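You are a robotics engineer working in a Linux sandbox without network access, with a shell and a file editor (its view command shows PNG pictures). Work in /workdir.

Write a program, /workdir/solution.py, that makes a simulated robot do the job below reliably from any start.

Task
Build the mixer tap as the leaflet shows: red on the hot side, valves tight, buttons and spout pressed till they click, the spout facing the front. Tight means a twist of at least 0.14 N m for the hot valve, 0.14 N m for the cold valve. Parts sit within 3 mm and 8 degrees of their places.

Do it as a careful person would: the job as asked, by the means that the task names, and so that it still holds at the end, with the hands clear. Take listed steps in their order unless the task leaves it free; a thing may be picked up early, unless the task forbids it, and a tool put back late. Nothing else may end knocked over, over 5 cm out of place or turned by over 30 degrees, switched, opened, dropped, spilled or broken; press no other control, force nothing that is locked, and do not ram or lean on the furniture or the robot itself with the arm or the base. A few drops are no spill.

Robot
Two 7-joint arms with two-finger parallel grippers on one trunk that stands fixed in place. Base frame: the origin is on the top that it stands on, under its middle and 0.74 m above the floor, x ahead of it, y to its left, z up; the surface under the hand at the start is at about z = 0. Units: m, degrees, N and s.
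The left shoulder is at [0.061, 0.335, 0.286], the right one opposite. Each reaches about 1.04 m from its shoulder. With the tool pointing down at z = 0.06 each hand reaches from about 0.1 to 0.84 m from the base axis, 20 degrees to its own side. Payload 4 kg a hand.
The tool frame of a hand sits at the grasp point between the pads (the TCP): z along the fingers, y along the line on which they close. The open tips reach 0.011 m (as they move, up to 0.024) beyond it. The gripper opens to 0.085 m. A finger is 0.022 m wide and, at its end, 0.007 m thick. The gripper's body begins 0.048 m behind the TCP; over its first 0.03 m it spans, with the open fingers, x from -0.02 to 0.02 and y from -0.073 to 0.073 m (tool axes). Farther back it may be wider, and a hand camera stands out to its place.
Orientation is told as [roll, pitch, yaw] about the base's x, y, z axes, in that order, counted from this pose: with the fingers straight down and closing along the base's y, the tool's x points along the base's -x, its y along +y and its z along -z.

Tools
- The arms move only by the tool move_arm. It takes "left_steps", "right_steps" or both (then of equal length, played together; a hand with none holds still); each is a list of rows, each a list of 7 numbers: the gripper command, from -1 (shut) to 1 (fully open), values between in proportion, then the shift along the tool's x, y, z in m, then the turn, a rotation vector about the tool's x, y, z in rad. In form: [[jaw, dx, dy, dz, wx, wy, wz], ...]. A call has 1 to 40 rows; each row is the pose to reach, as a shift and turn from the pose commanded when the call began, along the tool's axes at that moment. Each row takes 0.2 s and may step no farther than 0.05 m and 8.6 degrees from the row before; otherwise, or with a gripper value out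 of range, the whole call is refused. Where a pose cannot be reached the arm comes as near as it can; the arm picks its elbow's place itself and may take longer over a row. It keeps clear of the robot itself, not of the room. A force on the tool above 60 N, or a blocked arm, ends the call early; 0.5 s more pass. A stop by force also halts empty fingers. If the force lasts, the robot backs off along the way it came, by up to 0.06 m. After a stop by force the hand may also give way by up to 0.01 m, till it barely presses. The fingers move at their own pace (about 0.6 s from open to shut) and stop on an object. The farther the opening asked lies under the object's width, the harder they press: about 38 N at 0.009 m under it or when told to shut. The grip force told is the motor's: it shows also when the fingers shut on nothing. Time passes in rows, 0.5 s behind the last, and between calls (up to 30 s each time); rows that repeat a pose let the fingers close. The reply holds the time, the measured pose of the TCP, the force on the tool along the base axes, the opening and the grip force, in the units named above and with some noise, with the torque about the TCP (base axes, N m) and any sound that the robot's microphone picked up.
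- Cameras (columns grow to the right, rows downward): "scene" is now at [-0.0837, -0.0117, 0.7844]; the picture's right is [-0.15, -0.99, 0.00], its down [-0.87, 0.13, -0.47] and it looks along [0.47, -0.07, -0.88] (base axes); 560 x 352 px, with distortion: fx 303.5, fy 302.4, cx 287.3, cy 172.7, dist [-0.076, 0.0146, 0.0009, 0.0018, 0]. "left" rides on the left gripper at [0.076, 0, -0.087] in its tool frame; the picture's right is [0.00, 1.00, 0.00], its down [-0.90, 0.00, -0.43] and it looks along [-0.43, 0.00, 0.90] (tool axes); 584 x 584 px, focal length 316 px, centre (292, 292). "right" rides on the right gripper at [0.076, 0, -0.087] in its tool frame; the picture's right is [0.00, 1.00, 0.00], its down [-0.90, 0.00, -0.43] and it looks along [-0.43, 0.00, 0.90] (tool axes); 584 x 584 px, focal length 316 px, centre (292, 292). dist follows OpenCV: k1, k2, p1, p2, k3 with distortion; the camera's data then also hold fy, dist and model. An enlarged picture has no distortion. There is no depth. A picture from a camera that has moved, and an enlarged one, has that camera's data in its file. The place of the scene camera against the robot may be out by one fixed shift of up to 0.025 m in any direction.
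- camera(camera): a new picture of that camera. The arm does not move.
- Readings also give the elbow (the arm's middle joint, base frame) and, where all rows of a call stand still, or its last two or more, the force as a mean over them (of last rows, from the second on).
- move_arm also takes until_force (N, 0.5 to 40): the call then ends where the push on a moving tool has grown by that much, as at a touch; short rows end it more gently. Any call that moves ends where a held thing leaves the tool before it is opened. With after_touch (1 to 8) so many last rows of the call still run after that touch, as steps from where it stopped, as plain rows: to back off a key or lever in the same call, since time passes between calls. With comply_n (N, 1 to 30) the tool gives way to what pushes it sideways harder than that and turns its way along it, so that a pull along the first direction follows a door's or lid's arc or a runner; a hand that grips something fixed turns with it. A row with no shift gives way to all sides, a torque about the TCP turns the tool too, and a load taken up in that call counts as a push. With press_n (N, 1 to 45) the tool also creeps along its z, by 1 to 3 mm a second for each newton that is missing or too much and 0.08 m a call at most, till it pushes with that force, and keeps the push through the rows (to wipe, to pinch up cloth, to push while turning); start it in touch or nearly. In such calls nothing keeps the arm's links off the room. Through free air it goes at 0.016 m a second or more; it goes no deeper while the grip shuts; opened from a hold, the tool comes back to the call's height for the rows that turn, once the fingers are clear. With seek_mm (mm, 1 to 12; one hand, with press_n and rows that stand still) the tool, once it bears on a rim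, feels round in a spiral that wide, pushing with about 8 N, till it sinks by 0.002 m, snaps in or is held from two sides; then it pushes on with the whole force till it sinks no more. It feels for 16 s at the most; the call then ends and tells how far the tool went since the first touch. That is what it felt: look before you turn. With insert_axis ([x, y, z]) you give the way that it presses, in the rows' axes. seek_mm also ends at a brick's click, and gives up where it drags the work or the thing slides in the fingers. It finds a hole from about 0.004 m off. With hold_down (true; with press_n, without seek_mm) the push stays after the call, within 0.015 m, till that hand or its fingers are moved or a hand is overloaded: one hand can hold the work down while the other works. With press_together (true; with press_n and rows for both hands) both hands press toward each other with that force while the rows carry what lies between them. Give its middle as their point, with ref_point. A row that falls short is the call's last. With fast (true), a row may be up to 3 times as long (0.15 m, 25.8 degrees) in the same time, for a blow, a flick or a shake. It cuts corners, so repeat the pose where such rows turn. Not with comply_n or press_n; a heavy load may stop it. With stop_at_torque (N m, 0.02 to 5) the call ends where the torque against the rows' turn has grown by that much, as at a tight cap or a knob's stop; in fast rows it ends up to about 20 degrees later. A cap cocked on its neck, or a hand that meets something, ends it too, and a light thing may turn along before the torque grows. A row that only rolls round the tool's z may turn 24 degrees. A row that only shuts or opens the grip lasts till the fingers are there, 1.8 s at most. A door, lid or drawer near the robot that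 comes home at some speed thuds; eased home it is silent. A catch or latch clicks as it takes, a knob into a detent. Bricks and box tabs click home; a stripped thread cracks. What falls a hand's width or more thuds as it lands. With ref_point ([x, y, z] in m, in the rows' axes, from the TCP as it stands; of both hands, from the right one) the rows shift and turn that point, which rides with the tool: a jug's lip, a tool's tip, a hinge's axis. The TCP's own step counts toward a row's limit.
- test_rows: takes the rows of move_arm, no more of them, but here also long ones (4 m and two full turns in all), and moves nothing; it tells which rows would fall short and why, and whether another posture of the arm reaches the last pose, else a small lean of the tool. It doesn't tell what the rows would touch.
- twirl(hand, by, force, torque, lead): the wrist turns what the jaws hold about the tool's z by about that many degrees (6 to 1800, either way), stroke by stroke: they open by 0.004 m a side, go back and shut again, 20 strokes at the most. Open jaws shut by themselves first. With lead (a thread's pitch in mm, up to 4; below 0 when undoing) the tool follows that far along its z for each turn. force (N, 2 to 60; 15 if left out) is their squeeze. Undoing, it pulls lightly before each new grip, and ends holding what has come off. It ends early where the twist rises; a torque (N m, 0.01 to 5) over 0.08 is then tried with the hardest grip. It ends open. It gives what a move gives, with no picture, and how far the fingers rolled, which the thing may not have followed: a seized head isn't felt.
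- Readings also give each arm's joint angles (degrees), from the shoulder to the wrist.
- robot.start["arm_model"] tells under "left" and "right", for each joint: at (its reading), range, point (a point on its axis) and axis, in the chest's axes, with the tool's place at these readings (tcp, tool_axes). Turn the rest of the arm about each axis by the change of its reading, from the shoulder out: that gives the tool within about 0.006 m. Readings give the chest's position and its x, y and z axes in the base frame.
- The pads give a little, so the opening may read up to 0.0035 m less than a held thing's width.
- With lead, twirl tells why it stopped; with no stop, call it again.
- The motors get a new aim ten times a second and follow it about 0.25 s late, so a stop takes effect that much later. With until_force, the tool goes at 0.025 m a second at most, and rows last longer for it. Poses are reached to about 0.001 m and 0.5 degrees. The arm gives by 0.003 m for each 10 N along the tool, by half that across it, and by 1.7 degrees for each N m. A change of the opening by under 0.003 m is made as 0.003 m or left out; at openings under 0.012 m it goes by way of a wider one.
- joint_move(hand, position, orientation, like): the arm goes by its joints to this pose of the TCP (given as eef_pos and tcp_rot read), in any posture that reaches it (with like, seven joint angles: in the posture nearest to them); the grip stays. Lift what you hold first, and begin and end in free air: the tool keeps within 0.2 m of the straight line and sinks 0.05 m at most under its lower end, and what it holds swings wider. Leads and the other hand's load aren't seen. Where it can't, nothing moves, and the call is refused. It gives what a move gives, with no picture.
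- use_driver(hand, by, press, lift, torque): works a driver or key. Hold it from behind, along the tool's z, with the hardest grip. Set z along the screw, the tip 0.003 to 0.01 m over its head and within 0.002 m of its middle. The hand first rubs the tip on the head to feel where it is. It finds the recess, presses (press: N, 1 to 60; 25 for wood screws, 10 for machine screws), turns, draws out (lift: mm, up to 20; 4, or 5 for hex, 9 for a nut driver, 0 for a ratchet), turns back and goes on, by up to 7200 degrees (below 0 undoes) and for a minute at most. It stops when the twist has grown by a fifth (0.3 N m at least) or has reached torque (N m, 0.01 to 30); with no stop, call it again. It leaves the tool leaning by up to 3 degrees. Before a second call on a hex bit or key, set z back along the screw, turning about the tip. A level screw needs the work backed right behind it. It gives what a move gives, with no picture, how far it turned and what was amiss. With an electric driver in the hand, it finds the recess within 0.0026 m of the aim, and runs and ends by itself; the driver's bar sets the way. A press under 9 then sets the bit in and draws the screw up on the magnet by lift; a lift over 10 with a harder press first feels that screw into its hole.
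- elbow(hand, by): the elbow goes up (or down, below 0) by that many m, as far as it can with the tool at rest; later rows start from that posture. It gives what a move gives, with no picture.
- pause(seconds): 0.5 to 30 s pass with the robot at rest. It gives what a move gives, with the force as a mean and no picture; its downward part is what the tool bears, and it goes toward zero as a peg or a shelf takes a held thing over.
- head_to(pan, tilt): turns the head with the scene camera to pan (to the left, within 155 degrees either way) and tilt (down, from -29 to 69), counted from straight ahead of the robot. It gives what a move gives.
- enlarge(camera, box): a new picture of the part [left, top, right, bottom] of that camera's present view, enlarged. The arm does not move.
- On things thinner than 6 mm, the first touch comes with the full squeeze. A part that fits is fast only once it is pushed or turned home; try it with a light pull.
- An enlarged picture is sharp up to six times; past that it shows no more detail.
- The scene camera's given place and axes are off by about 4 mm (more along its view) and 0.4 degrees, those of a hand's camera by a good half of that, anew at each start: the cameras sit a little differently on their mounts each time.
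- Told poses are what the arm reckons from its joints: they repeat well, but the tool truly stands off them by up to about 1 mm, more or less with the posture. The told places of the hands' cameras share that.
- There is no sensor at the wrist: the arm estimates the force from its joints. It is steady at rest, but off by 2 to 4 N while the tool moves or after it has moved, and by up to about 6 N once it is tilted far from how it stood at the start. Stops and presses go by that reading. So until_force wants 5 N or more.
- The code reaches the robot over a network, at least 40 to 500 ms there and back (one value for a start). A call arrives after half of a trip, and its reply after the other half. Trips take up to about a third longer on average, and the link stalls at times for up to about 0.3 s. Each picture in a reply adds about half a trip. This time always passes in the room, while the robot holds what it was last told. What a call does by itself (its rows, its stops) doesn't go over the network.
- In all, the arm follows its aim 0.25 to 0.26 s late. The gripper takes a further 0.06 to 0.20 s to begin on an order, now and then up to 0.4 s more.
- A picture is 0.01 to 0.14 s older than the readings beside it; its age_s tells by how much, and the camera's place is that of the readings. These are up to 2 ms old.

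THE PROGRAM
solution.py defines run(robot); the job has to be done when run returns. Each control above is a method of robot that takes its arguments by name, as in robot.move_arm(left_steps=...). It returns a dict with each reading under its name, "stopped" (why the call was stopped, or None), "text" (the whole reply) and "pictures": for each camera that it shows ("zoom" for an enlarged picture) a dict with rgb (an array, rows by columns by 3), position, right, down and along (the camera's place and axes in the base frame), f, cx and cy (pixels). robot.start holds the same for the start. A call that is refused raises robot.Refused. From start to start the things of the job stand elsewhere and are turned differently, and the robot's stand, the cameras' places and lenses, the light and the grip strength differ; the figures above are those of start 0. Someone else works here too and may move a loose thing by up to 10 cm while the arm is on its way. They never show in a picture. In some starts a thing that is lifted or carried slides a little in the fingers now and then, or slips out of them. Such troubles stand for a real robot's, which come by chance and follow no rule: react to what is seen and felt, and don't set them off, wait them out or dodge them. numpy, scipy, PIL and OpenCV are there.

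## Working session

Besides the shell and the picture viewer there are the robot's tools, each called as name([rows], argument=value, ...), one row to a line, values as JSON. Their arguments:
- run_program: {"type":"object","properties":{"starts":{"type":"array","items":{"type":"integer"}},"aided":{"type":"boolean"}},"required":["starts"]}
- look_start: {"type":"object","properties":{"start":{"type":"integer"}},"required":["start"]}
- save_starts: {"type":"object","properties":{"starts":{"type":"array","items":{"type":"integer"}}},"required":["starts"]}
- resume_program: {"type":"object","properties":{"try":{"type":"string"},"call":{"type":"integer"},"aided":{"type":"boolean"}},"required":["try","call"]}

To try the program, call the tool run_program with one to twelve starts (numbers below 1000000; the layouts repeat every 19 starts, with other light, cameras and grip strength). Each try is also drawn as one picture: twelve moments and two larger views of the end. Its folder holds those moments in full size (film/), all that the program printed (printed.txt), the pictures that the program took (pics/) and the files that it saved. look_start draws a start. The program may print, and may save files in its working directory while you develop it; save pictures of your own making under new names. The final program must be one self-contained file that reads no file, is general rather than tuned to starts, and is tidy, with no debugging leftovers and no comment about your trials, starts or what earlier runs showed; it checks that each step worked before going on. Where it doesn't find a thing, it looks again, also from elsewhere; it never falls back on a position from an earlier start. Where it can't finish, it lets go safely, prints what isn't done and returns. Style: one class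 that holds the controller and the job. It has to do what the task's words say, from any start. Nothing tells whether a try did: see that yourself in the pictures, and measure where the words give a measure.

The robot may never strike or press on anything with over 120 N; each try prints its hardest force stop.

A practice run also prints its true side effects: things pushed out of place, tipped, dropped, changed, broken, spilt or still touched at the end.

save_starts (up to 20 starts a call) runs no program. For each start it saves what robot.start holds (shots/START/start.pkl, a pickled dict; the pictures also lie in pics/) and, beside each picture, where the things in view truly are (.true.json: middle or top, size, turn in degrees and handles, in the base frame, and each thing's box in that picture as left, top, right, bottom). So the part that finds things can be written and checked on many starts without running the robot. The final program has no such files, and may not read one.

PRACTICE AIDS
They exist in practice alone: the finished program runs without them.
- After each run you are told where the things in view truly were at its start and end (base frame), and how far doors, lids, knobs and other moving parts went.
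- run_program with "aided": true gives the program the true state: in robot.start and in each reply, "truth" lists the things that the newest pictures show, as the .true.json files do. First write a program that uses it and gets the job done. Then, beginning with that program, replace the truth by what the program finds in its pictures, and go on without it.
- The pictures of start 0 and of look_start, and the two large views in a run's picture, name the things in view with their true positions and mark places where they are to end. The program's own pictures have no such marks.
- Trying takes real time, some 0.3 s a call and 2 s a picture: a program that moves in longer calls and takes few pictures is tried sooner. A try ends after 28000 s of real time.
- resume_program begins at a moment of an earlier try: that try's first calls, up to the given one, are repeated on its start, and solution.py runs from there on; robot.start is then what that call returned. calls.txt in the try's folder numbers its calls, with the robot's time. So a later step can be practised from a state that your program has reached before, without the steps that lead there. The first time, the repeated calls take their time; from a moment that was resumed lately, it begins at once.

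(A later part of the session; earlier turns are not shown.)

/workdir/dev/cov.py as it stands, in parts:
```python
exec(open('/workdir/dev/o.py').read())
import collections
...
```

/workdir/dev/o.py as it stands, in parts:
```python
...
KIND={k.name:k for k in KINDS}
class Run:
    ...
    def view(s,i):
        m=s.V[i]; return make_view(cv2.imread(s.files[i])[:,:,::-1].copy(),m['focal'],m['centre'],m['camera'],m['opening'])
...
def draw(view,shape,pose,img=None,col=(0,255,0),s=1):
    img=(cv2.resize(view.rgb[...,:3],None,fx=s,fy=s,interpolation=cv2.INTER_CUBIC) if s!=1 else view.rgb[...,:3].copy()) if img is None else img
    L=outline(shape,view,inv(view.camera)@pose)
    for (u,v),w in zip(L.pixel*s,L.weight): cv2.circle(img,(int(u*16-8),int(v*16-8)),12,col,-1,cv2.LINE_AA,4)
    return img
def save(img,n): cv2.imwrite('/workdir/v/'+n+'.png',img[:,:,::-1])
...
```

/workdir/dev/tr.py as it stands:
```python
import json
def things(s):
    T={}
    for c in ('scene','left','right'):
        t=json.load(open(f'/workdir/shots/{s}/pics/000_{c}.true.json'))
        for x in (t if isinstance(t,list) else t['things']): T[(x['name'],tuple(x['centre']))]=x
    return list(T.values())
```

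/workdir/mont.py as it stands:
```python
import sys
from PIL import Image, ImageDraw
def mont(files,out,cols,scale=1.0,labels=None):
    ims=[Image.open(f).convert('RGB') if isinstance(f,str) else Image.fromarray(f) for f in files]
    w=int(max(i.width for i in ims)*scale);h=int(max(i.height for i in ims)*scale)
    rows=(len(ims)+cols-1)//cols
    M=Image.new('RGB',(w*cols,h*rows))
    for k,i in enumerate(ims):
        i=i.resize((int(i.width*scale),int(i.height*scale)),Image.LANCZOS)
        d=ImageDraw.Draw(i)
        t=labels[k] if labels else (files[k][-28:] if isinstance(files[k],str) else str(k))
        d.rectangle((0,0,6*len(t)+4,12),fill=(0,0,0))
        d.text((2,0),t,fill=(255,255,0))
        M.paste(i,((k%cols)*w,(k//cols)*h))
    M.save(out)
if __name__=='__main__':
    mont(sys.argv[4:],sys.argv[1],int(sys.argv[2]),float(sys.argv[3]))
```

run_program(starts=[5,6,17,35,88], aided=true)

```text
start 5: the program ran to its end; ended at 1880 s after 1004 calls; force stops 0; side effects: none; picture: runs/024_start5/film.png
truly, at the start (base frame, m): fibre washer middle [0.29, 0.225, 0.023], turned -90.0 degrees; valve cover middle [0.295, 0.315, 0.036], turned -90.0 degrees; cross handle middle [0.361, 0.373, 0.021], turned 4.0 degrees; fibre washer middle [0.29, -0.145, 0.023], turned -90.0 degrees; valve cover middle [0.286, -0.271, 0.036], turned 150.0 degrees; cross handle middle [0.399, -0.224, 0.021], turned -80.0 degrees; spout ring middle [0.412, -0.087, 0.019], turned -81.0 degrees; hot valve middle [0.365, 0.225, 0.046], turned -90.0 degrees; hot button middle [0.455, 0.3, 0.018], turned -90.0 degrees; cold valve middle [0.365, -0.145, 0.046], turned -90.0 degrees; cold button middle [0.455, -0.22, 0.018], turned -90.0 degrees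; spout middle [0.45, 0.087, 0.03], turned 20.0 degrees; tap body middle [0.315, 0.04, 0.045], turned -90.0 degrees; tap parts board middle [0.375, 0.04, 0.014], turned -90.0 degrees; tap leaflet middle [0.641, 0.032, 0.133], turned -87.0 degrees
truly, at the end (base frame, m): fibre washer middle [0.316, 0.115, 0.068], turned -121.0 degrees; valve cover middle [0.316, 0.116, 0.072], turned -120.0 degrees; cross handle middle [0.316, 0.116, 0.104], turned -90.0 degrees; valve cover middle [0.315, -0.036, 0.072], turned 150.0 degrees; cross handle middle [0.315, -0.036, 0.104], turned -90.0 degrees; spout ring middle [0.316, 0.041, 0.055], turned 148.0 degrees; hot valve middle [0.315, 0.116, 0.088], turned -150.0 degrees; hot button middle [0.315, 0.116, 0.12], turned -136.0 degrees; cold valve middle [0.315, -0.036, 0.088], turned 176.0 degrees; cold button middle [0.315, -0.036, 0.12], turned -45.0 degrees; spout middle [0.272, 0.039, 0.151], turned -88.0 degrees
DROP cold valve at [  30.  -140.9  150.3] tilt 21
cold valve: it was dropped on purpose
DROP hot handle at [ 22.5 203.9 150.4] tilt 80
hot handle: it was dropped on purpose
DROP ring at [ 47.7 -64.  149.7] tilt 85
ring: it was dropped on purpose
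ring: it does not come to lie so that it can be fitted
ring: it does not come to lie so that it can be fitted
ring: it slipped out of the fingers
ring: it slipped out of the fingers
ring: it does not come to lie so that it can be fitted
ring: it does not come to lie so that it can be fitted
ring: it slipped out of the fingers
ring: it does not come to lie so that it can be fitted
ring: it slipped out of the fingers
spout: it slipped out of the fingers
The tap is built.
[1880.4 c1004 cpu313] end

start 6: the program ran to its end; ended at 1378 s after 706 calls; force stops 0; side effects: none; picture: runs/024_start6/film.png
truly, at the start (base frame, m): fibre washer middle [0.29, 0.225, 0.023], turned -90.0 degrees; valve cover middle [0.295, 0.315, 0.036], turned -90.0 degrees; cross handle middle [0.375, 0.315, 0.021], turned -110.0 degrees; fibre washer middle [0.29, -0.145, 0.023], turned -90.0 degrees; valve cover middle [0.251, -0.322, 0.029], turned 96.0 degrees; cross handle middle [0.4, -0.28, 0.021], turned 137.0 degrees; spout ring middle [0.477, -0.058, 0.019], turned 142.0 degrees; hot valve middle [0.365, 0.225, 0.046], turned -90.0 degrees; hot button middle [0.463, 0.266, 0.018], turned -35.0 degrees; cold valve middle [0.365, -0.145, 0.046], turned -90.0 degrees; cold button middle [0.446, -0.199, 0.018], turned -146.0 degrees; spout middle [0.45, 0.087, 0.03], turned 20.0 degrees; tap leaflet middle [0.628, 0.036, 0.133], turned -91.0 degrees; tap body middle [0.315, 0.04, 0.045], turned -90.0 degrees; tap parts board middle [0.375, 0.04, 0.014], turned -90.0 degrees
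truly, at the end (base frame, m): fibre washer middle [0.315, 0.116, 0.068], turned -120.0 degrees; valve cover middle [0.314, 0.116, 0.072], turned -146.0 degrees; cross handle middle [0.315, 0.116, 0.104], turned -180.0 degrees; valve cover middle [0.315, -0.036, 0.072], turned 153.0 degrees; cross handle middle [0.315, -0.037, 0.104], turned -180.0 degrees; spout ring middle [0.314, 0.04, 0.055], turned 157.0 degrees; hot valve middle [0.315, 0.116, 0.088], turned -150.0 degrees; hot button middle [0.315, 0.116, 0.12], turned -81.0 degrees; cold valve middle [0.315, -0.036, 0.088], turned -90.0 degrees; cold button middle [0.315, -0.036, 0.12], turned -116.0 degrees; spout middle [0.272, 0.04, 0.151], turned -90.0 degrees
DROP cold washer at [ -4.5 -92.2 140. ] tilt 6
cold washer: it was dropped on purpose
cold washer: it is not where it was expected
DROP hot cover at [ -4.1 115.9 170.7] tilt 19
hot cover: it was dropped on purpose
DROP spout at [121.9  44.1 140.2] tilt 89
spout: it was dropped on purpose
spout: it is not where it was expected
spout: it is nowhere to be seen
spout: it is not where it was expected
spout: it is not where it was expected
spout: there is no way to grasp it
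spout: there is no way to grasp it
The tap is built.
[1378.2 c706 cpu113] end

start 17: the program ran to its end; ended at 1206 s after 649 calls; force stops 0; side effects: none; picture: runs/024_start17/film.png
truly, at the start (base frame, m): fibre washer middle [0.29, 0.225, 0.023], turned -90.0 degrees; valve cover middle [0.493, 0.392, 0.03], turned 141.0 degrees; cross handle middle [0.311, 0.354, 0.021], turned 150.0 degrees; fibre washer middle [0.29, -0.145, 0.023], turned -90.0 degrees; valve cover middle [0.199, -0.165, 0.024], turned -20.0 degrees; cross handle middle [0.379, -0.312, 0.015], turned -73.0 degrees; spout ring middle [0.472, -0.151, 0.019], turned 8.0 degrees; hot valve middle [0.365, 0.225, 0.046], turned -90.0 degrees; hot button middle [0.442, 0.268, 0.018], turned -106.0 degrees; cold valve middle [0.365, -0.145, 0.046], turned -90.0 degrees; cold button middle [0.435, -0.221, 0.018], turned 82.0 degrees; spout middle [0.45, 0.087, 0.03], turned 20.0 degrees; tap body middle [0.315, 0.04, 0.045], turned -90.0 degrees; tap parts board middle [0.375, 0.04, 0.014], turned -90.0 degrees; tap leaflet middle [0.628, 0.092, 0.133], turned -87.0 degrees
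truly, at the end (base frame, m): fibre washer middle [0.315, 0.116, 0.068], turned 147.0 degrees; valve cover middle [0.316, -0.036, 0.072], turned 56.0 degrees; cross handle middle [0.316, 0.116, 0.104], turned 180.0 degrees; fibre washer middle [0.315, -0.036, 0.068], turned -90.0 degrees; valve cover middle [0.316, 0.116, 0.072], turned -65.0 degrees; cross handle middle [0.315, -0.036, 0.104], turned 0.0 degrees; spout ring middle [0.315, 0.041, 0.055], turned -162.0 degrees; hot valve middle [0.315, 0.116, 0.088], turned -89.0 degrees; hot button middle [0.315, 0.116, 0.12], turned -136.0 degrees; cold valve middle [0.315, -0.036, 0.088], turned -90.0 degrees; cold button middle [0.315, -0.036, 0.12], turned 124.0 degrees; spout middle [0.272, 0.039, 0.151], turned -89.0 degrees
DROP hot washer at [-21.7 162.7  99.9] tilt 81
hot washer: it was dropped on purpose
cold cover: it is not where it was expected
hot handle: it slipped out of the fingers
DROP cold button at [  83.1 -205.6   99.8] tilt 90
cold button: it was dropped on purpose
cold button: it does not click in
cold button: it does not click in
DROP ring at [ 46.9 -57.1 159.7] tilt 20
ring: it was dropped on purpose
spout: it slipped out of the fingers
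The tap is built.
[1206.1 c649 cpu91] end

start 35: the program ran to its end; ended at 1072 s after 492 calls; force stops 0; side effects: none; picture: runs/024_start35/film.png
truly, at the start (base frame, m): fibre washer middle [0.24, 0.175, 0.023], turned -90.0 degrees; valve cover middle [0.512, 0.307, 0.023], turned -96.0 degrees; cross handle middle [0.312, 0.292, 0.021], turned -45.0 degrees; fibre washer middle [0.24, -0.195, 0.023], turned -90.0 degrees; valve cover middle [0.142, -0.298, 0.023], turned -83.0 degrees; cross handle middle [0.325, -0.285, 0.021], turned -70.0 degrees; spout ring middle [0.352, -0.133, 0.019], turned 180.0 degrees; hot valve middle [0.315, 0.175, 0.046], turned -90.0 degrees; hot button middle [0.405, 0.25, 0.018], turned -90.0 degrees; cold valve middle [0.315, -0.195, 0.046], turned -90.0 degrees; cold button middle [0.405, -0.27, 0.018], turned -90.0 degrees; spout middle [0.4, 0.037, 0.03], turned 20.0 degrees; tap leaflet middle [0.585, -0.058, 0.133], turned -93.0 degrees; tap parts board middle [0.325, -0.01, 0.014], turned -90.0 degrees; tap body middle [0.265, -0.01, 0.045], turned -90.0 degrees
truly, at the end (base frame, m): valve cover middle [0.265, 0.065, 0.072], turned 114.0 degrees; cross handle middle [0.265, 0.066, 0.104], turned -90.0 degrees; valve cover middle [0.265, -0.085, 0.072], turned -57.0 degrees; cross handle middle [0.266, -0.086, 0.104], turned -91.0 degrees; spout ring middle [0.265, -0.009, 0.055], turned -152.0 degrees; hot valve middle [0.265, 0.066, 0.088], turned -149.0 degrees; hot button middle [0.265, 0.066, 0.12], turned -121.0 degrees; cold valve middle [0.265, -0.086, 0.088], turned -30.0 degrees; cold button middle [0.265, -0.086, 0.12], turned -45.0 degrees; spout middle [0.222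, -0.01, 0.151], turned -90.0 degrees
ring: it is not where it was expected
The tap is built.
[1071.6 c489 cpu89] end

start 88: the program ran to its end; ended at 906 s after 416 calls; force stops 0; side effects: none; picture: runs/024_start88/film.png
truly, at the start (base frame, m): fibre washer middle [0.24, 0.125, 0.023], turned -90.0 degrees; valve cover middle [0.283, 0.209, 0.036], turned -176.0 degrees; cross handle middle [0.395, 0.267, 0.021], turned 45.0 degrees; fibre washer middle [0.24, -0.245, 0.023], turned -90.0 degrees; valve cover middle [0.174, -0.311, 0.03], turned -25.0 degrees; cross handle middle [0.42, -0.389, 0.021], turned -94.0 degrees; spout ring middle [0.446, -0.234, 0.019], turned -175.0 degrees; hot valve middle [0.315, 0.125, 0.046], turned -90.0 degrees; hot button middle [0.398, 0.18, 0.018], turned 100.0 degrees; cold valve middle [0.315, -0.245, 0.046], turned -90.0 degrees; cold button middle [0.405, -0.32, 0.018], turned -90.0 degrees; spout middle [0.4, -0.013, 0.03], turned 20.0 degrees; tap leaflet middle [0.6, -0.044, 0.133], turned -91.0 degrees; tap parts board middle [0.325, -0.06, 0.014], turned -90.0 degrees; tap body middle [0.265, -0.06, 0.045], turned -90.0 degrees
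truly, at the end (base frame, m): fibre washer middle [0.265, 0.016, 0.068], turned -75.0 degrees; valve cover middle [0.265, 0.015, 0.072], turned 154.0 degrees; cross handle middle [0.265, 0.015, 0.104], turned 0.0 degrees; fibre washer middle [0.266, -0.136, 0.068], turned -60.0 degrees; valve cover middle [0.265, -0.137, 0.072], turned -43.0 degrees; cross handle middle [0.265, -0.136, 0.104], turned 1.0 degrees; spout ring middle [0.265, -0.059, 0.055], turned -145.0 degrees; hot valve middle [0.265, 0.016, 0.088], turned -90.0 degrees; hot button middle [0.265, 0.016, 0.12], turned 70.0 degrees; cold valve middle [0.265, -0.136, 0.088], turned -90.0 degrees; cold button middle [0.265, -0.136, 0.12], turned -31.0 degrees; spout middle [0.222, -0.06, 0.151], turned -90.0 degrees
The tap is built.
[ 906.0 c416 cpu37] end
```

```bash
cd /workdir; awk '/DROP ring/,/== spout/' runs/024_start5/log.txt | grep -v "feel \|gap " | cut -c1-190 | head -150
```

```text
DROP ring at [ 47.7 -64.  149.7] tilt 85
ring: it was dropped on purpose
[ 797.6 c423 cpu56] dump 4 insert < install < install < attempt
[ 800.1 c425 cpu56] == ring
[ 804.8 c439 cpu58] search
      look#142x1 ring seen 0.68 [386.1  11.   34.6] t139.1 h36 | err [-0.6  0.6 -0.7] true tilt 139 yaw -178.0
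      look#143x1 ring seen 0.50 [386.1  11.4  35.4] t139.6 h36 | err [-0.6  1.   0.1] true tilt 139 yaw -178.0
      look#143x2 ring seen 0.48 [386.1  11.1  35.1] t139.4 h36 | err [-0.7  0.7 -0.2] true tilt 139 yaw -178.0
[ 831.8 c449 cpu65] grasped ring right lean 135 cost 135.0 opening 0.0477 tool [390.   15.7  47.2] t10.7 h-149
      hold#144 moved 0.0 seen [0.13, 0.21, 0.19, 0.15, 0.18] d [0. 0. 0.] tilt 0.0 spin 0.0 | err [-0.3  0.6 -0.4] true tilt 140 yaw -178.0
[ 835.2 c452 cpu65] set_down 32 tilt 139
      hold#145 moved 0.0 seen [0.28, 0.16, 0.12, 0.18, 0.14] d [0. 0. 0.] tilt 0.0 spin 0.0 | err [-0.1  0.1  0.2] true tilt 139 yaw 145.0
      look#146x1 ring seen 0.87 [ 335.7 -337.6   14. ] t180.0 h121 | err [-0.3  1.4  0. ] true tilt 180 yaw 153.0
      look#147x1 ring seen 0.75 [ 335.5 -337.9   14.1] t180.0 h108 | err [-0.5  1.1  0.1] true tilt 180 yaw 153.0
      look#147x2 ring seen 0.75 [ 335.7 -337.6   14.3] t180.0 h109 | err [-0.3  1.4  0.3] true tilt 180 yaw 153.0
[ 875.9 c468 cpu76] grasped ring right lean 160 cost 135.0 opening 0.0477 tool [ 339.8 -333.2   25.2] t19.8 h-135
      hold#148 moved 0.9 seen [0.6, 0.59, 0.57, 0.56, 0.6] d [-0.  -0.8 -0. ] tilt 0.2 spin 0.0 | err [-0.1  1.1 -0.4] true tilt 180 yaw 153.0
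[ 879.0 c471 cpu76] set_down 32 tilt 180
      hold#149 moved 0.3 seen [0.56, 0.54, 0.57, 0.41, 0.55] d [ 0.1 -0.1 -0.2] tilt 0.1 spin 0.0 | err [-0.1  1.6 -0.5] true tilt 180 yaw 153.0
      look#150x1 ring seen 0.74 [ 325.8 -339.9   14. ] t180.0 h135 | err [-0.2  1.1  0. ] true tilt 180 yaw 153.0
      look#151x1 ring seen 0.77 [ 326.  -339.6   14.1] t180.0 h78 | err [0.  1.4 0.1] true tilt 180 yaw 153.0
      look#151x2 ring seen 0.75 [ 326.  -339.7   14.1] t180.0 h90 | err [-0.   1.3  0.1] true tilt 180 yaw 153.0
[ 913.6 c487 cpu83] grasped ring right lean 160 cost 135.0 opening 0.0473 tool [ 331.7 -336.3   24.8] t19.9 h-150
      hold#152 moved 1.1 seen [0.59, 0.56, 0.58, 0.52, 0.59] d [-0.  -0.9 -0.3] tilt 0.4 spin 0.0 | err [-0.8  1.3  0.2] true tilt 180 yaw 153.0
[ 916.5 c490 cpu83] set_down 32 tilt 180
      hold#153 moved 0.9 seen [0.54, 0.54, 0.52, 0.46, 0.55] d [0.4 0.6 0.5] tilt 0.1 spin -0.0 | err [-0.1  0.8 -0.7] true tilt 180 yaw 168.0
ring: it does not come to lie so that it can be fitted
[ 932.4 c497 cpu83] dump 4 fetch < install < install < attempt
[ 932.4 c497 cpu83] == ring
      look#154x1 ring seen 0.74 [ 325.4 -339.1   14. ] t180.0 h122 | err [-0.6  0.8  0. ] true tilt 180 yaw 168.0
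      look#155x1 ring seen 0.77 [ 325.6 -339.3   14. ] t180.0 h87 | err [-0.4  0.7  0. ] true tilt 180 yaw 168.0
      look#155x2 ring seen 0.77 [ 325.4 -339.3   13.9] t180.0 h90 | err [-0.6  0.7 -0.1] true tilt 180 yaw 168.0
[ 955.6 c506 cpu95] grasped ring right lean 160 cost 135.0 opening 0.0481 tool [ 330.7 -336.3   24.2] t19.8 h-150
      hold#156 moved 1.0 seen [0.61, 0.58, 0.6, 0.54, 0.61] d [ 0.  -1.  -0.1] tilt 0.2 spin 0.0 | err [-1.2  1.4  0.2] true tilt 180 yaw 168.0
[ 958.5 c509 cpu95] set_down 32 tilt 180
      hold#157 moved 1.1 seen [0.56, 0.56, 0.57, 0.47, 0.53] d [0.6 0.5 0.7] tilt 0.1 spin -0.0 | err [-0.   1.5 -0.3] true tilt 180 yaw -177.0
      look#158x1 ring seen 0.74 [ 325.2 -339.6   14. ] t180.0 h152 | err [-0.8  1.4  0. ] true tilt 180 yaw -177.0
      look#159x1 ring seen 0.77 [ 325.2 -339.9   14. ] t180.0 h84 | err [-0.8  1.1  0. ] true tilt 180 yaw -177.0
      look#159x2 ring seen 0.77 [ 325.1 -339.9   13.9] t180.0 h102 | err [-0.9  1.1 -0.1] true tilt 180 yaw -177.0
[ 994.0 c525 cpu102] grasped ring right lean 160 cost 135.0 opening 0.0477 tool [ 330.3 -336.3   24. ] t20.4 h-150
      hold#160 moved 1.4 seen [0.59, 0.55, 0.58, 0.6, 0.34] d [ 0.2 -1.3  0.2] tilt 0.3 spin 0.0 | err [ 0.1  1.2 -0.1] true tilt 180 yaw -177.0
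[ 997.1 c528 cpu103] set_down 32 tilt 180
      hold#161 moved 0.2 seen [0.55, 0.55, 0.53, 0.55, 0.48] d [-0.1 -0.  -0.1] tilt 0.1 spin 0.0 | err [-1.2  0.9  0.4] true tilt 180 yaw -162.0
      look#162x1 ring seen 0.74 [ 326.3 -339.1   14. ] t180.0 h140 | err [-0.7  0.9  0. ] true tilt 180 yaw -162.0
      look#163x1 ring seen 0.76 [ 326.  -338.8   14.1] t180.0 h84 | err [-1.   1.2  0.1] true tilt 180 yaw -162.0
      look#163x2 ring seen 0.76 [ 326.3 -338.8   14.3] t180.0 h80 | err [-0.7  1.2  0.3] true tilt 180 yaw -162.0
[1037.8 c544 cpu115] grasped ring right lean 160 cost 135.0 opening 0.0473 tool [ 331.8 -335.4   24.6] t20.2 h-150
      hold#164 moved 0.9 seen [0.6, 0.56, 0.55, 0.6, 0.58] d [ 0.1 -0.9  0.1] tilt 0.2 spin 0.0 | err [-0.2  1.5  0.4] true tilt 180 yaw -162.0
[1040.8 c547 cpu115] set_down 32 tilt 180
      hold#165 moved 0.1 seen [0.54, 0.53, 0.54, 0.55, 0.46] d [ 0.  -0.   0.1] tilt 0.1 spin 0.0 | err [-0.8  1.1  0. ] true tilt 180 yaw -147.0
ring: it does not come to lie so that it can be fitted
[1056.7 c554 cpu116] dump 4 fetch < install < install < attempt
[1056.7 c554 cpu116] == ring
      look#166x1 ring seen 0.74 [ 325.7 -339.3   14. ] t180.0 h141 | err [-0.3  0.7  0. ] true tilt 180 yaw -147.0
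      look#167x1 ring seen 0.76 [ 325.5 -339.2   14.1] t180.0 h78 | err [-0.5  0.8  0.1] true tilt 180 yaw -147.0
      look#167x2 ring seen 0.76 [ 325.7 -339.1   14.3] t180.0 h73 | err [-0.3  0.9  0.3] true tilt 180 yaw -147.0
[1077.0 c563 cpu124] grasped ring right lean 160 cost 135.0 opening 0.0481 tool [ 331.3 -336.1   24.7] t20.0 h-150
      hold#168 moved 0.5 seen [0.6, 0.57, 0.6, 0.6, 0.54] d [ 0.2 -0.5 -0. ] tilt 0.3 spin -0.0 | err [-0.5  1.3 -0.5] true tilt 180 yaw -147.0
[1080.0 c566 cpu124] set_down 32 tilt 180
ring: it slipped out of the fingers
[1081.7 c567 cpu124] dump 11 call < call < swing < travel < carry < set_down < set_down < fetch < install < install < attempt
[1084.2 c569 cpu124] == ring
[1088.5 c583 cpu127] search
      look#182x1 ring seen 0.85 [ 303.9 -324.4   14. ] t180.0 h-89 | err [-0.2  0.6 -0. ] true tilt 180 yaw -95.0
      look#183x1 ring seen 0.68 [ 303.5 -323.9   14. ] t180.0 h-140 | err [-0.5  1.1  0. ] true tilt 180 yaw -95.0
      look#183x2 ring seen 0.65 [ 303.7 -324.3   13.9] t180.0 h141 | err [-0.3  0.7 -0.1] true tilt 180 yaw -95.0
[1117.8 c593 cpu135] grasped ring right lean 160 cost 135.0 opening 0.0473 tool [ 305.7 -318.    24.5] t20.0 h-105
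ring: it slipped out of the fingers
[1120.4 c595 cpu135] dump 10 call < call < play < play < slide < lift < fetch < install < install < attempt
[1123.1 c597 cpu135] == ring
[1126.2 c611 cpu139] search
      look#197x1 ring seen 0.85 [ 305.5 -324.1   14. ] t180.0 h-113 | err [-0.5  0.9 -0. ] true tilt 180 yaw -84.0
      look#198x1 ring seen 0.68 [ 305.4 -323.7   14. ] t180.0 h-14 | err [-0.6  1.3  0. ] true tilt 180 yaw -84.0
      look#198x2 ring seen 0.67 [ 305.5 -324.1   13.8] t180.0 h67 | err [-0.5  0.9 -0.2] true tilt 180 yaw -84.0
[1153.9 c621 cpu145] grasped ring right lean 160 cost 135.0 opening 0.0481 tool [ 306.8 -318.7   24.3] t20.2 h-105
      hold#199 moved 0.9 seen [0.58, 0.56, 0.53, 0.58, 0.58] d [ 0.2 -0.7  0.2] tilt 0.5 spin 0.0 | err [-0.7  1.2 -0.2] true tilt 180 yaw -84.0
[1156.8 c624 cpu145] set_down 32 tilt 180
      hold#200 moved 0.3 seen [0.57, 0.58, 0.58, 0.56, 0.52] d [-0.1 -0.1 -0.2] tilt 0.1 spin 0.0 | err [-0.9  1.  -0.3] true tilt 179 yaw -69.0
      look#201x1 ring seen 0.83 [ 325.9 -338.7   14. ] t180.0 h118 
      look#202x1 ring seen 0.76 [ 326.  -338.5   14. ] t180.0 h-175 
      look#202x2 ring seen 0.75 [ 325.9 -338.7   13.8] t180.0 h-162 
[1200.7 c640 cpu158] grasped ring right lean 160 cost 135.0 opening 0.0473 tool [ 328.1 -332.6   24.2] t19.9 h-104
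      hold#203 moved 0.6 seen [0.56, 0.54, 0.55, 0.56, 0.5] d [ 0.2 -0.   0.3] tilt 0.4 spin 0.0 | err [-1.   0.8 -0.1] true tilt 180 yaw -69.0
[1203.7 c643 cpu158] set_down 32 tilt 180
      hold#204 moved 0.6 seen [0.55, 0.54, 0.53, 0.4, 0.55] d [-0.2 -0.2 -0.5] tilt 0.1 spin 0.0 | err [-0.4  1.5  0. ] true tilt 180 yaw -100.0
      look#205x1 ring seen 0.74 [ 326.2 -339.5   14. ] t180.0 h151 | err [-0.8  1.5  0. ] true tilt 180 yaw -99.0
      look#206x1 ring seen 0.77 [ 326.1 -339.5   14. ] t180.0 h76 | err [-1.   1.5  0. ] true tilt 180 yaw -99.0
      look#206x2 ring seen 0.77 [ 326.1 -339.5   14.1] t180.0 h73 | err [-0.9  1.5  0.1] true tilt 180 yaw -99.0
[1244.6 c659 cpu171] grasped ring right lean 160 cost 135.0 opening 0.0477 tool [ 331.5 -337.1   24.5] t20.1 h-150
      hold#207 moved 0.3 seen [0.6, 0.6, 0.58, 0.57, 0.54] d [ 0.2  0.1 -0.1] tilt 0.3 spin -0.0 | err [-0.5  1.6 -0.3] true tilt 180 yaw -99.0
[1247.5 c662 cpu171] set_down 32 tilt 180
      hold#208 moved 0.6 seen [0.57, 0.48, 0.54, 0.57, 0.56] d [ 0.1 -0.5  0.4] tilt 0.0 spin 0.0 | err [-0.8  2.1 -0.2] true tilt 180 yaw -84.0
ring: it does not come to lie so that it can be fitted
[1262.5 c669 cpu171] dump 4 fetch < install < install < attempt
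[1262.5 c669 cpu171] == ring
      look#209x1 ring seen 0.84 [ 329.8 -336.4   14. ] t180.0 h-140 | err [-0.2  1.6  0. ] true tilt 180 yaw -78.0
      look#210x1 ring seen 0.76 [ 329.7 -336.3   14. ] t180.0 h-129 | err [-0.2  1.7  0. ] true tilt 180 yaw -78.0
      look#210x2 ring seen 0.75 [ 329.8 -336.4   14. ] t180.0 h-110 | err [-0.2  1.6 -0. ] true tilt 180 yaw -78.0
[1284.8 c678 cpu181] grasped ring right lean 160 cost 135.0 opening 0.0473 tool [ 334.1 -332.3   24.2] t19.9 h-135
      hold#211 moved 0.4 seen [0.59, 0.57, 0.56, 0.59, 0.55] d [-0.1 -0.3 -0.1] tilt 0.3 spin 0.0 | err [-0.8  1.2  0.8] true tilt 180 yaw -78.0
[1287.9 c681 cpu181] set_down 32 tilt 180
      hold#212 moved 0.8 seen [0.55, 0.47, 0.53, 0.55, 0.56] d [ 0.3 -0.4  0.5] tilt 0.1 spin 0.0 | err [-0.3  1.9 -0.1] true tilt 180 yaw -78.0
      look#213x1 ring seen 0.74 [ 326.4 -339.3   14. ] t180.0 h121 
      look#214x1 ring seen 0.77 [ 326.2 -339.3   14. ] t180.0 h69 
      look#214x2 ring seen 0.77 [ 326.3 -339.2   14.2] t180.0 h51 
[1328.1 c697 cpu194] grasped ring right lean 160 cost 135.0 opening 0.0477 tool [ 332.1 -336.4   24.7] t19.9 h-150
      hold#215 moved 0.2 seen [0.6, 0.6, 0.57, 0.59, 0.6] d [ 0.1 -0.1  0. ] tilt 0.2 spin -0.0 | err [-0.5  0.9  0. ] true tilt 180 yaw -78.0
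[1331.2 c700 cpu194] set_down 32 tilt 180
      hold#216 moved 0.3 seen [0.56, 0.55, 0.56, 0.53, 0.48] d [ 0.  -0.1 -0.2] tilt 0.1 spin 0.0 | err [-0.5  1.3  0.3] true tilt 180 yaw -63.0
      look#217x1 ring seen 0.74 [ 325.5 -339.4   14. ] t180.0 h113 
      look#218x1 ring seen 0.77 [ 325.8 -339.4   14. ] t180.0 h90 
      look#218x2 ring seen 0.77 [ 325.6 -339.5   13.9] t180.0 h98 
[1366.8 c716 cpu202] grasped ring right lean 160 cost 135.0 opening 0.0481 tool [ 331.2 -336.4   24.6] t20.1 h-150
      hold#219 moved 0.8 seen [0.6, 0.57, 0.53, 0.58, 0.6] d [ 0.3 -0.7 -0.1] tilt 0.3 spin -0.0 | err [-1.2  1.2 -0.3] true tilt 180 yaw -63.0
[1369.7 c719 cpu202] set_down 32 tilt 180
      hold#220 moved 0.1 seen [0.56, 0.56, 0.54, 0.55, 0.43] d [-0.  -0.1  0.1] tilt 0.0 spin 0.0 | err [-0.9  1.3  0.5] true tilt 180 yaw -48.0
ring: it does not come to lie so that it can be fitted
[1385.5 c726 cpu202] dump 4 fetch < install < install < attempt
[1385.5 c726 cpu202] == ring
      look#221x1 ring seen 0.74 [ 326.1 -339.3   14. ] t180.0 h140 
      look#222x1 ring seen 0.77 [ 326.1 -339.1   14. ] t180.0 h87 
      look#222x2 ring seen 0.77 [ 326.1 -339.1   14.1] t180.0 h102 
[1406.8 c735 cpu211] grasped ring right lean 160 cost 135.0 opening 0.0473 tool [ 331.5 -336.3   24.2] t19.7 h-150
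      hold#223 moved 0.5 seen [0.59, 0.59, 0.56, 0.59, 0.53] d [-0.  -0.4 -0.2] tilt 0.2 spin 0.0 | err [-0.5  1.6  1. ] true tilt 180 yaw -48.0
[1409.7 c738 cpu211] set_down 32 tilt 180
      hold#224 moved 0.8 seen [0.55, 0.46, 0.52, 0.54, 0.56] d [ 0.3 -0.1  0.7] tilt 0.1 spin 0.0 | err [-0.7  1.9 -0.3] true tilt 180 yaw -33.0
      look#225x1 ring seen 0.74 [ 325.8 -339.5   14. ] t180.0 h127 | err [-0.2  0.5  0. ] true tilt 180 yaw -33.0
      look#226x1 ring seen 0.77 [ 325.9 -339.1   14. ] t180.0 h86 | err [-0.1  0.9  0. ] true tilt 180 yaw -33.0
      look#226x2 ring seen 0.75 [ 326.1 -339.1   14.2] t180.0 h90 | err [0.  0.9 0.2] true tilt 180 yaw -33.0
[1448.9 c755 cpu221] grasped ring right lean 160 cost 135.0 opening 0.0481 tool [ 331.4 -335.5   26.2] t20.0 h-150
ring: it slipped out of the fingers
[1451.7 c757 cpu221] dump 10 call < call < play < play < slide < lift < fetch < install < install < attempt
[1454.4 c759 cpu221] == ring
[1459.2 c773 cpu225] search
      look#240x1 ring seen 0.82 [ 326.6 -338.5   14. ] t180.0 h-155 | err [-0.4  0.5 -0. ] true tilt 180 yaw -31.0
      look#241x1 ring seen 0.76 [ 326.5 -337.9   14. ] t180.0 h-159 | err [-0.5  1.1  0. ] true tilt 180 yaw -31.0
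      look#241x2 ring seen 0.74 [ 326.5 -338.3   13.7] t180.0 h-175 | err [-0.5  0.7 -0.3] true tilt 180 yaw -31.0
[1493.8 c783 cpu238] grasped ring right lean 160 cost 135.0 opening 0.0477 tool [ 328.  -332.4   24.2] t19.8 h-104
      hold#242 moved 1.0 seen [0.56, 0.56, 0.55, 0.53, 0.56] d [-0.2 -0.9 -0.2] tilt 0.4 spin 0.0 | err [-0.5  0.7 -0.1] true tilt 180 yaw -31.0
[1496.9 c786 cpu238] set_down 32 tilt 180
      hold#243 moved 0.5 seen [0.57, 0.57, 0.55, 0.51, 0.56] d [0.2 0.1 0.4] tilt 0.1 spin 0.0 | err [-0.9  1.  -0.6] true tilt 179 yaw -16.0
      look#244x1 ring seen 0.83 [ 326.2 -338.4   14. ] t180.0 h99 | err [-0.8  1.6 -0. ] true tilt 180 yaw -16.0
      look#245x1 ring seen 0.76 [ 326.3 -338.5   14. ] t180.0 h-177 | err [-0.7  1.5  0. ] true tilt 180 yaw -16.0
      look#245x2 ring seen 0.75 [ 326.2 -338.4   14.1] t180.0 h161 | err [-0.8  1.6  0.1] true tilt 180 yaw -16.0
[1537.4 c802 cpu248] grasped ring right lean 160 cost 135.0 opening 0.0481 tool [ 328.  -332.6   24.2] t19.8 h-105
      hold#246 moved 0.9 seen [0.57, 0.57, 0.56, 0.57, 0.54] d [-0.2 -0.9 -0. ] tilt 0.4 spin 0.0 | err [-1.2  0.9  0.1] true tilt 180 yaw -16.0
[1540.3 c805 cpu248] set_down 32 tilt 180
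      hold#247 moved 0.4 seen [0.56, 0.55, 0.56, 0.56, 0.53] d [ 0.2 -0.   0.2] tilt 0.2 spin 0.0 | err [-0.7  1.7 -0.3] true tilt 180 yaw -46.0
ring: it does not come to lie so that it can be fitted
[1556.7 c812 cpu248] dump 4 fetch < install < install < attempt
```

```bash
cd /workdir; awk '/DROP cold button/,/== ring/' runs/024_start17/log.txt | cut -c1-190 | head -120
```

```text
DROP cold button at [  83.1 -205.6   99.8] tilt 90
cold button: it was dropped on purpose
[ 798.9 c386 cpu65] dump 4 insert < install < install < attempt
[ 801.7 c388 cpu65] == cold button
[ 801.7 c388 cpu67] detour [[-18.0, 84.0, -19.0, 58.0, -31.0, 114.0, 130.0], [-19.0, 68.0, -33.0, 75.0, -9.0, 84.0, 128.0], [-40.0, 7.0, -84.0, 124.0, 33.0, 100.0, 53.0], [-82.0, 10.0, -88.0
[ 814.0 c404 cpu71] search
      look#144x1 button seen 0.36 [ 390.8 -162.    22.3] t87.5 h-45 | err [ 1.  -0.2 -0.5] true tilt 90 yaw 44.0
      look#145x1 button seen 0.64 [ 390.6 -161.6   22.7] t89.8 h-45 | err [ 0.8  0.1 -0.3] true tilt 90 yaw 44.0
      look#146x1 button seen 0.74 [ 390.9 -161.7   22.7] t89.5 h-46 | err [ 1.1 -0.  -0.3] true tilt 90 yaw 44.0
      look#146x2 button seen 0.72 [ 390.6 -161.6   22.4] t89.5 h-45 | err [ 0.8  0.1 -0.6] true tilt 90 yaw 44.0
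        feel  [ 0.2  0.2 -1.1] 0.3
        feel  [-0.5 -0.   0.3] 0.3
        feel  [ 0.2 -0.2  0.7] 0.3
[ 847.0 c417 cpu72] grasped button right lean 32 cost 66.0 opening 0.0207 tool [ 404.6 -175.8   38.1] t57.5 h-45
        feel  [ 0.  -0.2  0.4] 0.0
      hold#147 moved 35.1 seen [0.3, 0.45, 0.48, 0.47, 0.46] d [ 3.  -5.1 26.9] tilt 40.1 spin -0.2 | err [-19.8  13.2 -11.2] true tilt 88 yaw 51.0
      hold#148 moved 29.6 seen [-0.05, 0.38, 0.26, 0.1, 0.26] d [-20.4   5.  -13.2] tilt 34.7 spin 0.2 | err [ 15.6  -4.5 -15. ] true tilt 39 yaw 145.0
      hold#149 moved 1.2 seen [0.4, 0.44, 0.39, 0.39, 0.36] d [ 0.8  0.2 -0.3] tilt 1.3 spin 0.0 | err [  4.   -1.4 -20.4] true tilt 73 yaw 119.0
      place#150 [0.4] [0. 0.]
      gap 26.7 [24.7 -6.2] [-0.5, -0.4, -1.0]
        feel  [-0.5  0.4  0.8] 0.3
      hold#151 moved 1.2 seen [0.44, 0.48, 0.45, 0.36, 0.47] d [-0.7 -0.3  0.6] tilt 1.0 spin 0.0 | err [  3.6  -1.9 -20.8] true tilt 73 yaw 120.0
        feel  [ 0.3 -0.7 -0.7] 0.3
        feel  [0.1 0.4 0.2] 0.2
        feel  [ 0.  -0.3 -0.5] 0.3
      gap -4.5 [ 0.  -0.4] [-0.9, 0.9, -0.2]
[ 865.9 c432 cpu73]      {'press_n': 20} went [ 0.6  0.4 -7.8] 0.4 [0.08, 0.13, -0.23]
[ 868.6 c433 cpu73]      {'press_n': 28} went [ -5.7   1.2 -13.4] 0.7 [0.31, 0.33, -0.09]
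[ 871.3 c434 cpu73]      {'press_n': 36} went [-0.1  0.  -0.3] 0.3 [0.39, 0.36, -0.1]
        feel  [-0.1  0.  -6. ] 0.1
cold button: it does not click in
[ 873.7 c436 cpu73] dump 5 press < fasten < install < install < attempt
        feel  [  4.2  -0.8 -10.4] 1.4
[ 877.9 c437 cpu73] == cold button
      hold#152 moved 7.0 seen [0.17, 0.5, 0.54, 0.47, 0.5] d [4.4 0.5 3.6] tilt 10.3 spin -0.0 | err [  1.3  -0.8 -30.8] true tilt 31 yaw 148.0
      hold#153 moved 1.3 seen [0.49, 0.5, 0.49, 0.43, 0.47] d [ 1.  -0.4  0.5] tilt 1.0 spin 0.0 | err [  6.1  -1.8 -30.4] true tilt 21 yaw 150.0
      place#154 [0.67] [ 0.6 -0.3]
      gap 26.5 [26.5 -7.5] [0.0, 0.5, -0.2]
        feel  [ 0.  -0.1 -0.3] 0.3
      hold#155 moved 8.1 seen [0.47, 0.5, 0.46, 0.54, 0.45] d [-2.4 -0.   2.7] tilt 23.5 spin -0.4 | err [  6.2  -1.6 -33.3] true tilt 21 yaw 150.0
        feel  [ 1.  -0.5 -0.2] 0.3
        feel  [-0.8  0.5  0. ] 0.4
        feel  [-0.  -0.3 -0.1] 0.4
      gap -4.1 [-0.1 -0.5] [-0.2, -1.9, -0.9]
[ 891.9 c449 cpu73]      {'press_n': 20} went [  1.3   0.3 -26.9] 0.9 [0.32, 0.65, -0.25]
[ 894.6 c450 cpu73]      {'press_n': 28} went [ 0.7 -0.6 -0.9] 0.2 [0.22, 0.74, -0.21]
[ 897.3 c451 cpu73]      {'press_n': 36} went [ 0.  -0.1 -1.2] 0.3 [0.14, 0.78, -0.18]
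        feel  [ 0.   0.  -5.9] 0.5
cold button: it does not click in
[ 899.8 c453 cpu73] dump 5 press < fasten < install < install < attempt
        feel  [-2.1  1.  -9.1] 0.5
        feel  [-0.1  0.3 -0.4] 0.2
        feel  [-0.5 -0.1  0.2] 0.2
[ 917.3 c459 cpu73] == cold button
      look#156x1 button seen 0.92 [ 389.4 -161.6   12.1] t0.0 h0 | err [ 0.4 -0.6  0.1] true tilt 0 yaw 123.0
      look#157x1 button seen 0.91 [ 389.7 -161.6   12.1] t0.0 h0 | err [ 0.7 -0.6  0.1] true tilt 0 yaw 123.0
      look#157x2 button seen 0.89 [ 389.5 -161.5   12.2] t0.0 h0 | err [ 0.5 -0.5  0.2] true tilt 0 yaw 123.0
        feel  [ 0.1 -0.4 -0.8] 0.2
        feel  [-0.1  0.1  0.4] 0.2
        feel  [1.1 0.4 0.1] 0.4
[ 933.6 c469 cpu75] grasped button right lean 0 cost 0.0 opening 0.0207 tool [ 390.4 -161.3   38.1] t0.1 h-30
        feel  [ 0.1 -0.2  0.3] 0.1
      hold#158 moved 1.4 seen [0.62, 0.54, 0.5, 0.49, 0.63] d [ 0.3  0.1 -1.1] tilt 1.4 spin 0.0 | err [-1.1 -0.5  1.3] true tilt 1 yaw 124.0
      hold#159 moved 0.9 seen [0.66, 0.56, 0.55, 0.52, 0.66] d [-0.4  0.4  0.4] tilt 1.6 spin 0.0 | err [ 0.3 -0.1  0.6] true tilt 1 yaw 123.0
      place#160 [0.5] [-1.4  0.5]
      gap 25.4 [ 31.9 -17.5] [1.9, -2.1, -1.6]
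        feel  [ 0.1 -0.4 -0. ] 0.3
      hold#161 moved 0.6 seen [0.61, 0.58, 0.52, 0.48, 0.62] d [-0.   0.2 -0.5] tilt 0.5 spin -0.0 | err [-0.2  0.4  1.3] true tilt 1 yaw 124.0
        feel  [-0.   0.7 -0.2] 0.1
        feel  [ 0.1 -0.5  0.5] 0.1
[ 946.9 c481 cpu76]     heard: snap
        feel TOUCH [0.1 0.4 4.4] 0.3
      gap 0.4 [-0.   0.4] [1.7, 0.1, -1.3]
      look#162x1 button seen 0.77 [314.7 -35.8 116. ] t0.0 h-30 | err [-0.3  0.2  2. ] true tilt 0 yaw 124.0
[ 949.6 c484 cpu76]    done cold button [-0.6 -0.   2. ] t0.0 h-30
[ 949.6 c484 cpu76] == ring
```

```bash
cd /workdir; export OPENBLAS_NUM_THREADS=1; cat > dev/a5.py <<'EOF'
exec(open('/workdir/dev/o.py').read())
R=Run(sys.argv[1]); ims=[]
for i in map(int,sys.argv[2:]):
    v=R.view(i); m=R.V[i]; s=480/v.rgb.shape[1]
    im=cv2.resize(v.rgb,None,fx=s,fy=s)
    if 'found' in m: im=draw(v,KIND[m['found'][0]].shape,m['found'][1],im,(0,255,0),s)
    if m['held']: im=draw(v,KIND[m['held'][0]].shape,m['tool']@m['held'][1],im,(255,255,0),s)
    cv2.putText(im,str(i),(5,20),0,0.7,(255,0,0),2); ims.append(cv2.resize(im,(480,480)) if im.shape[0]!=480 else im)
while len(ims)%3: ims.append(0*ims[0])
save(np.vstack([np.hstack(ims[k:k+3]) for k in range(0,len(ims),3)]),'a')
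EOF
python3 dev/a5.py 024_start17 146 147 148 149 151 152
```

```text
(no output)
```

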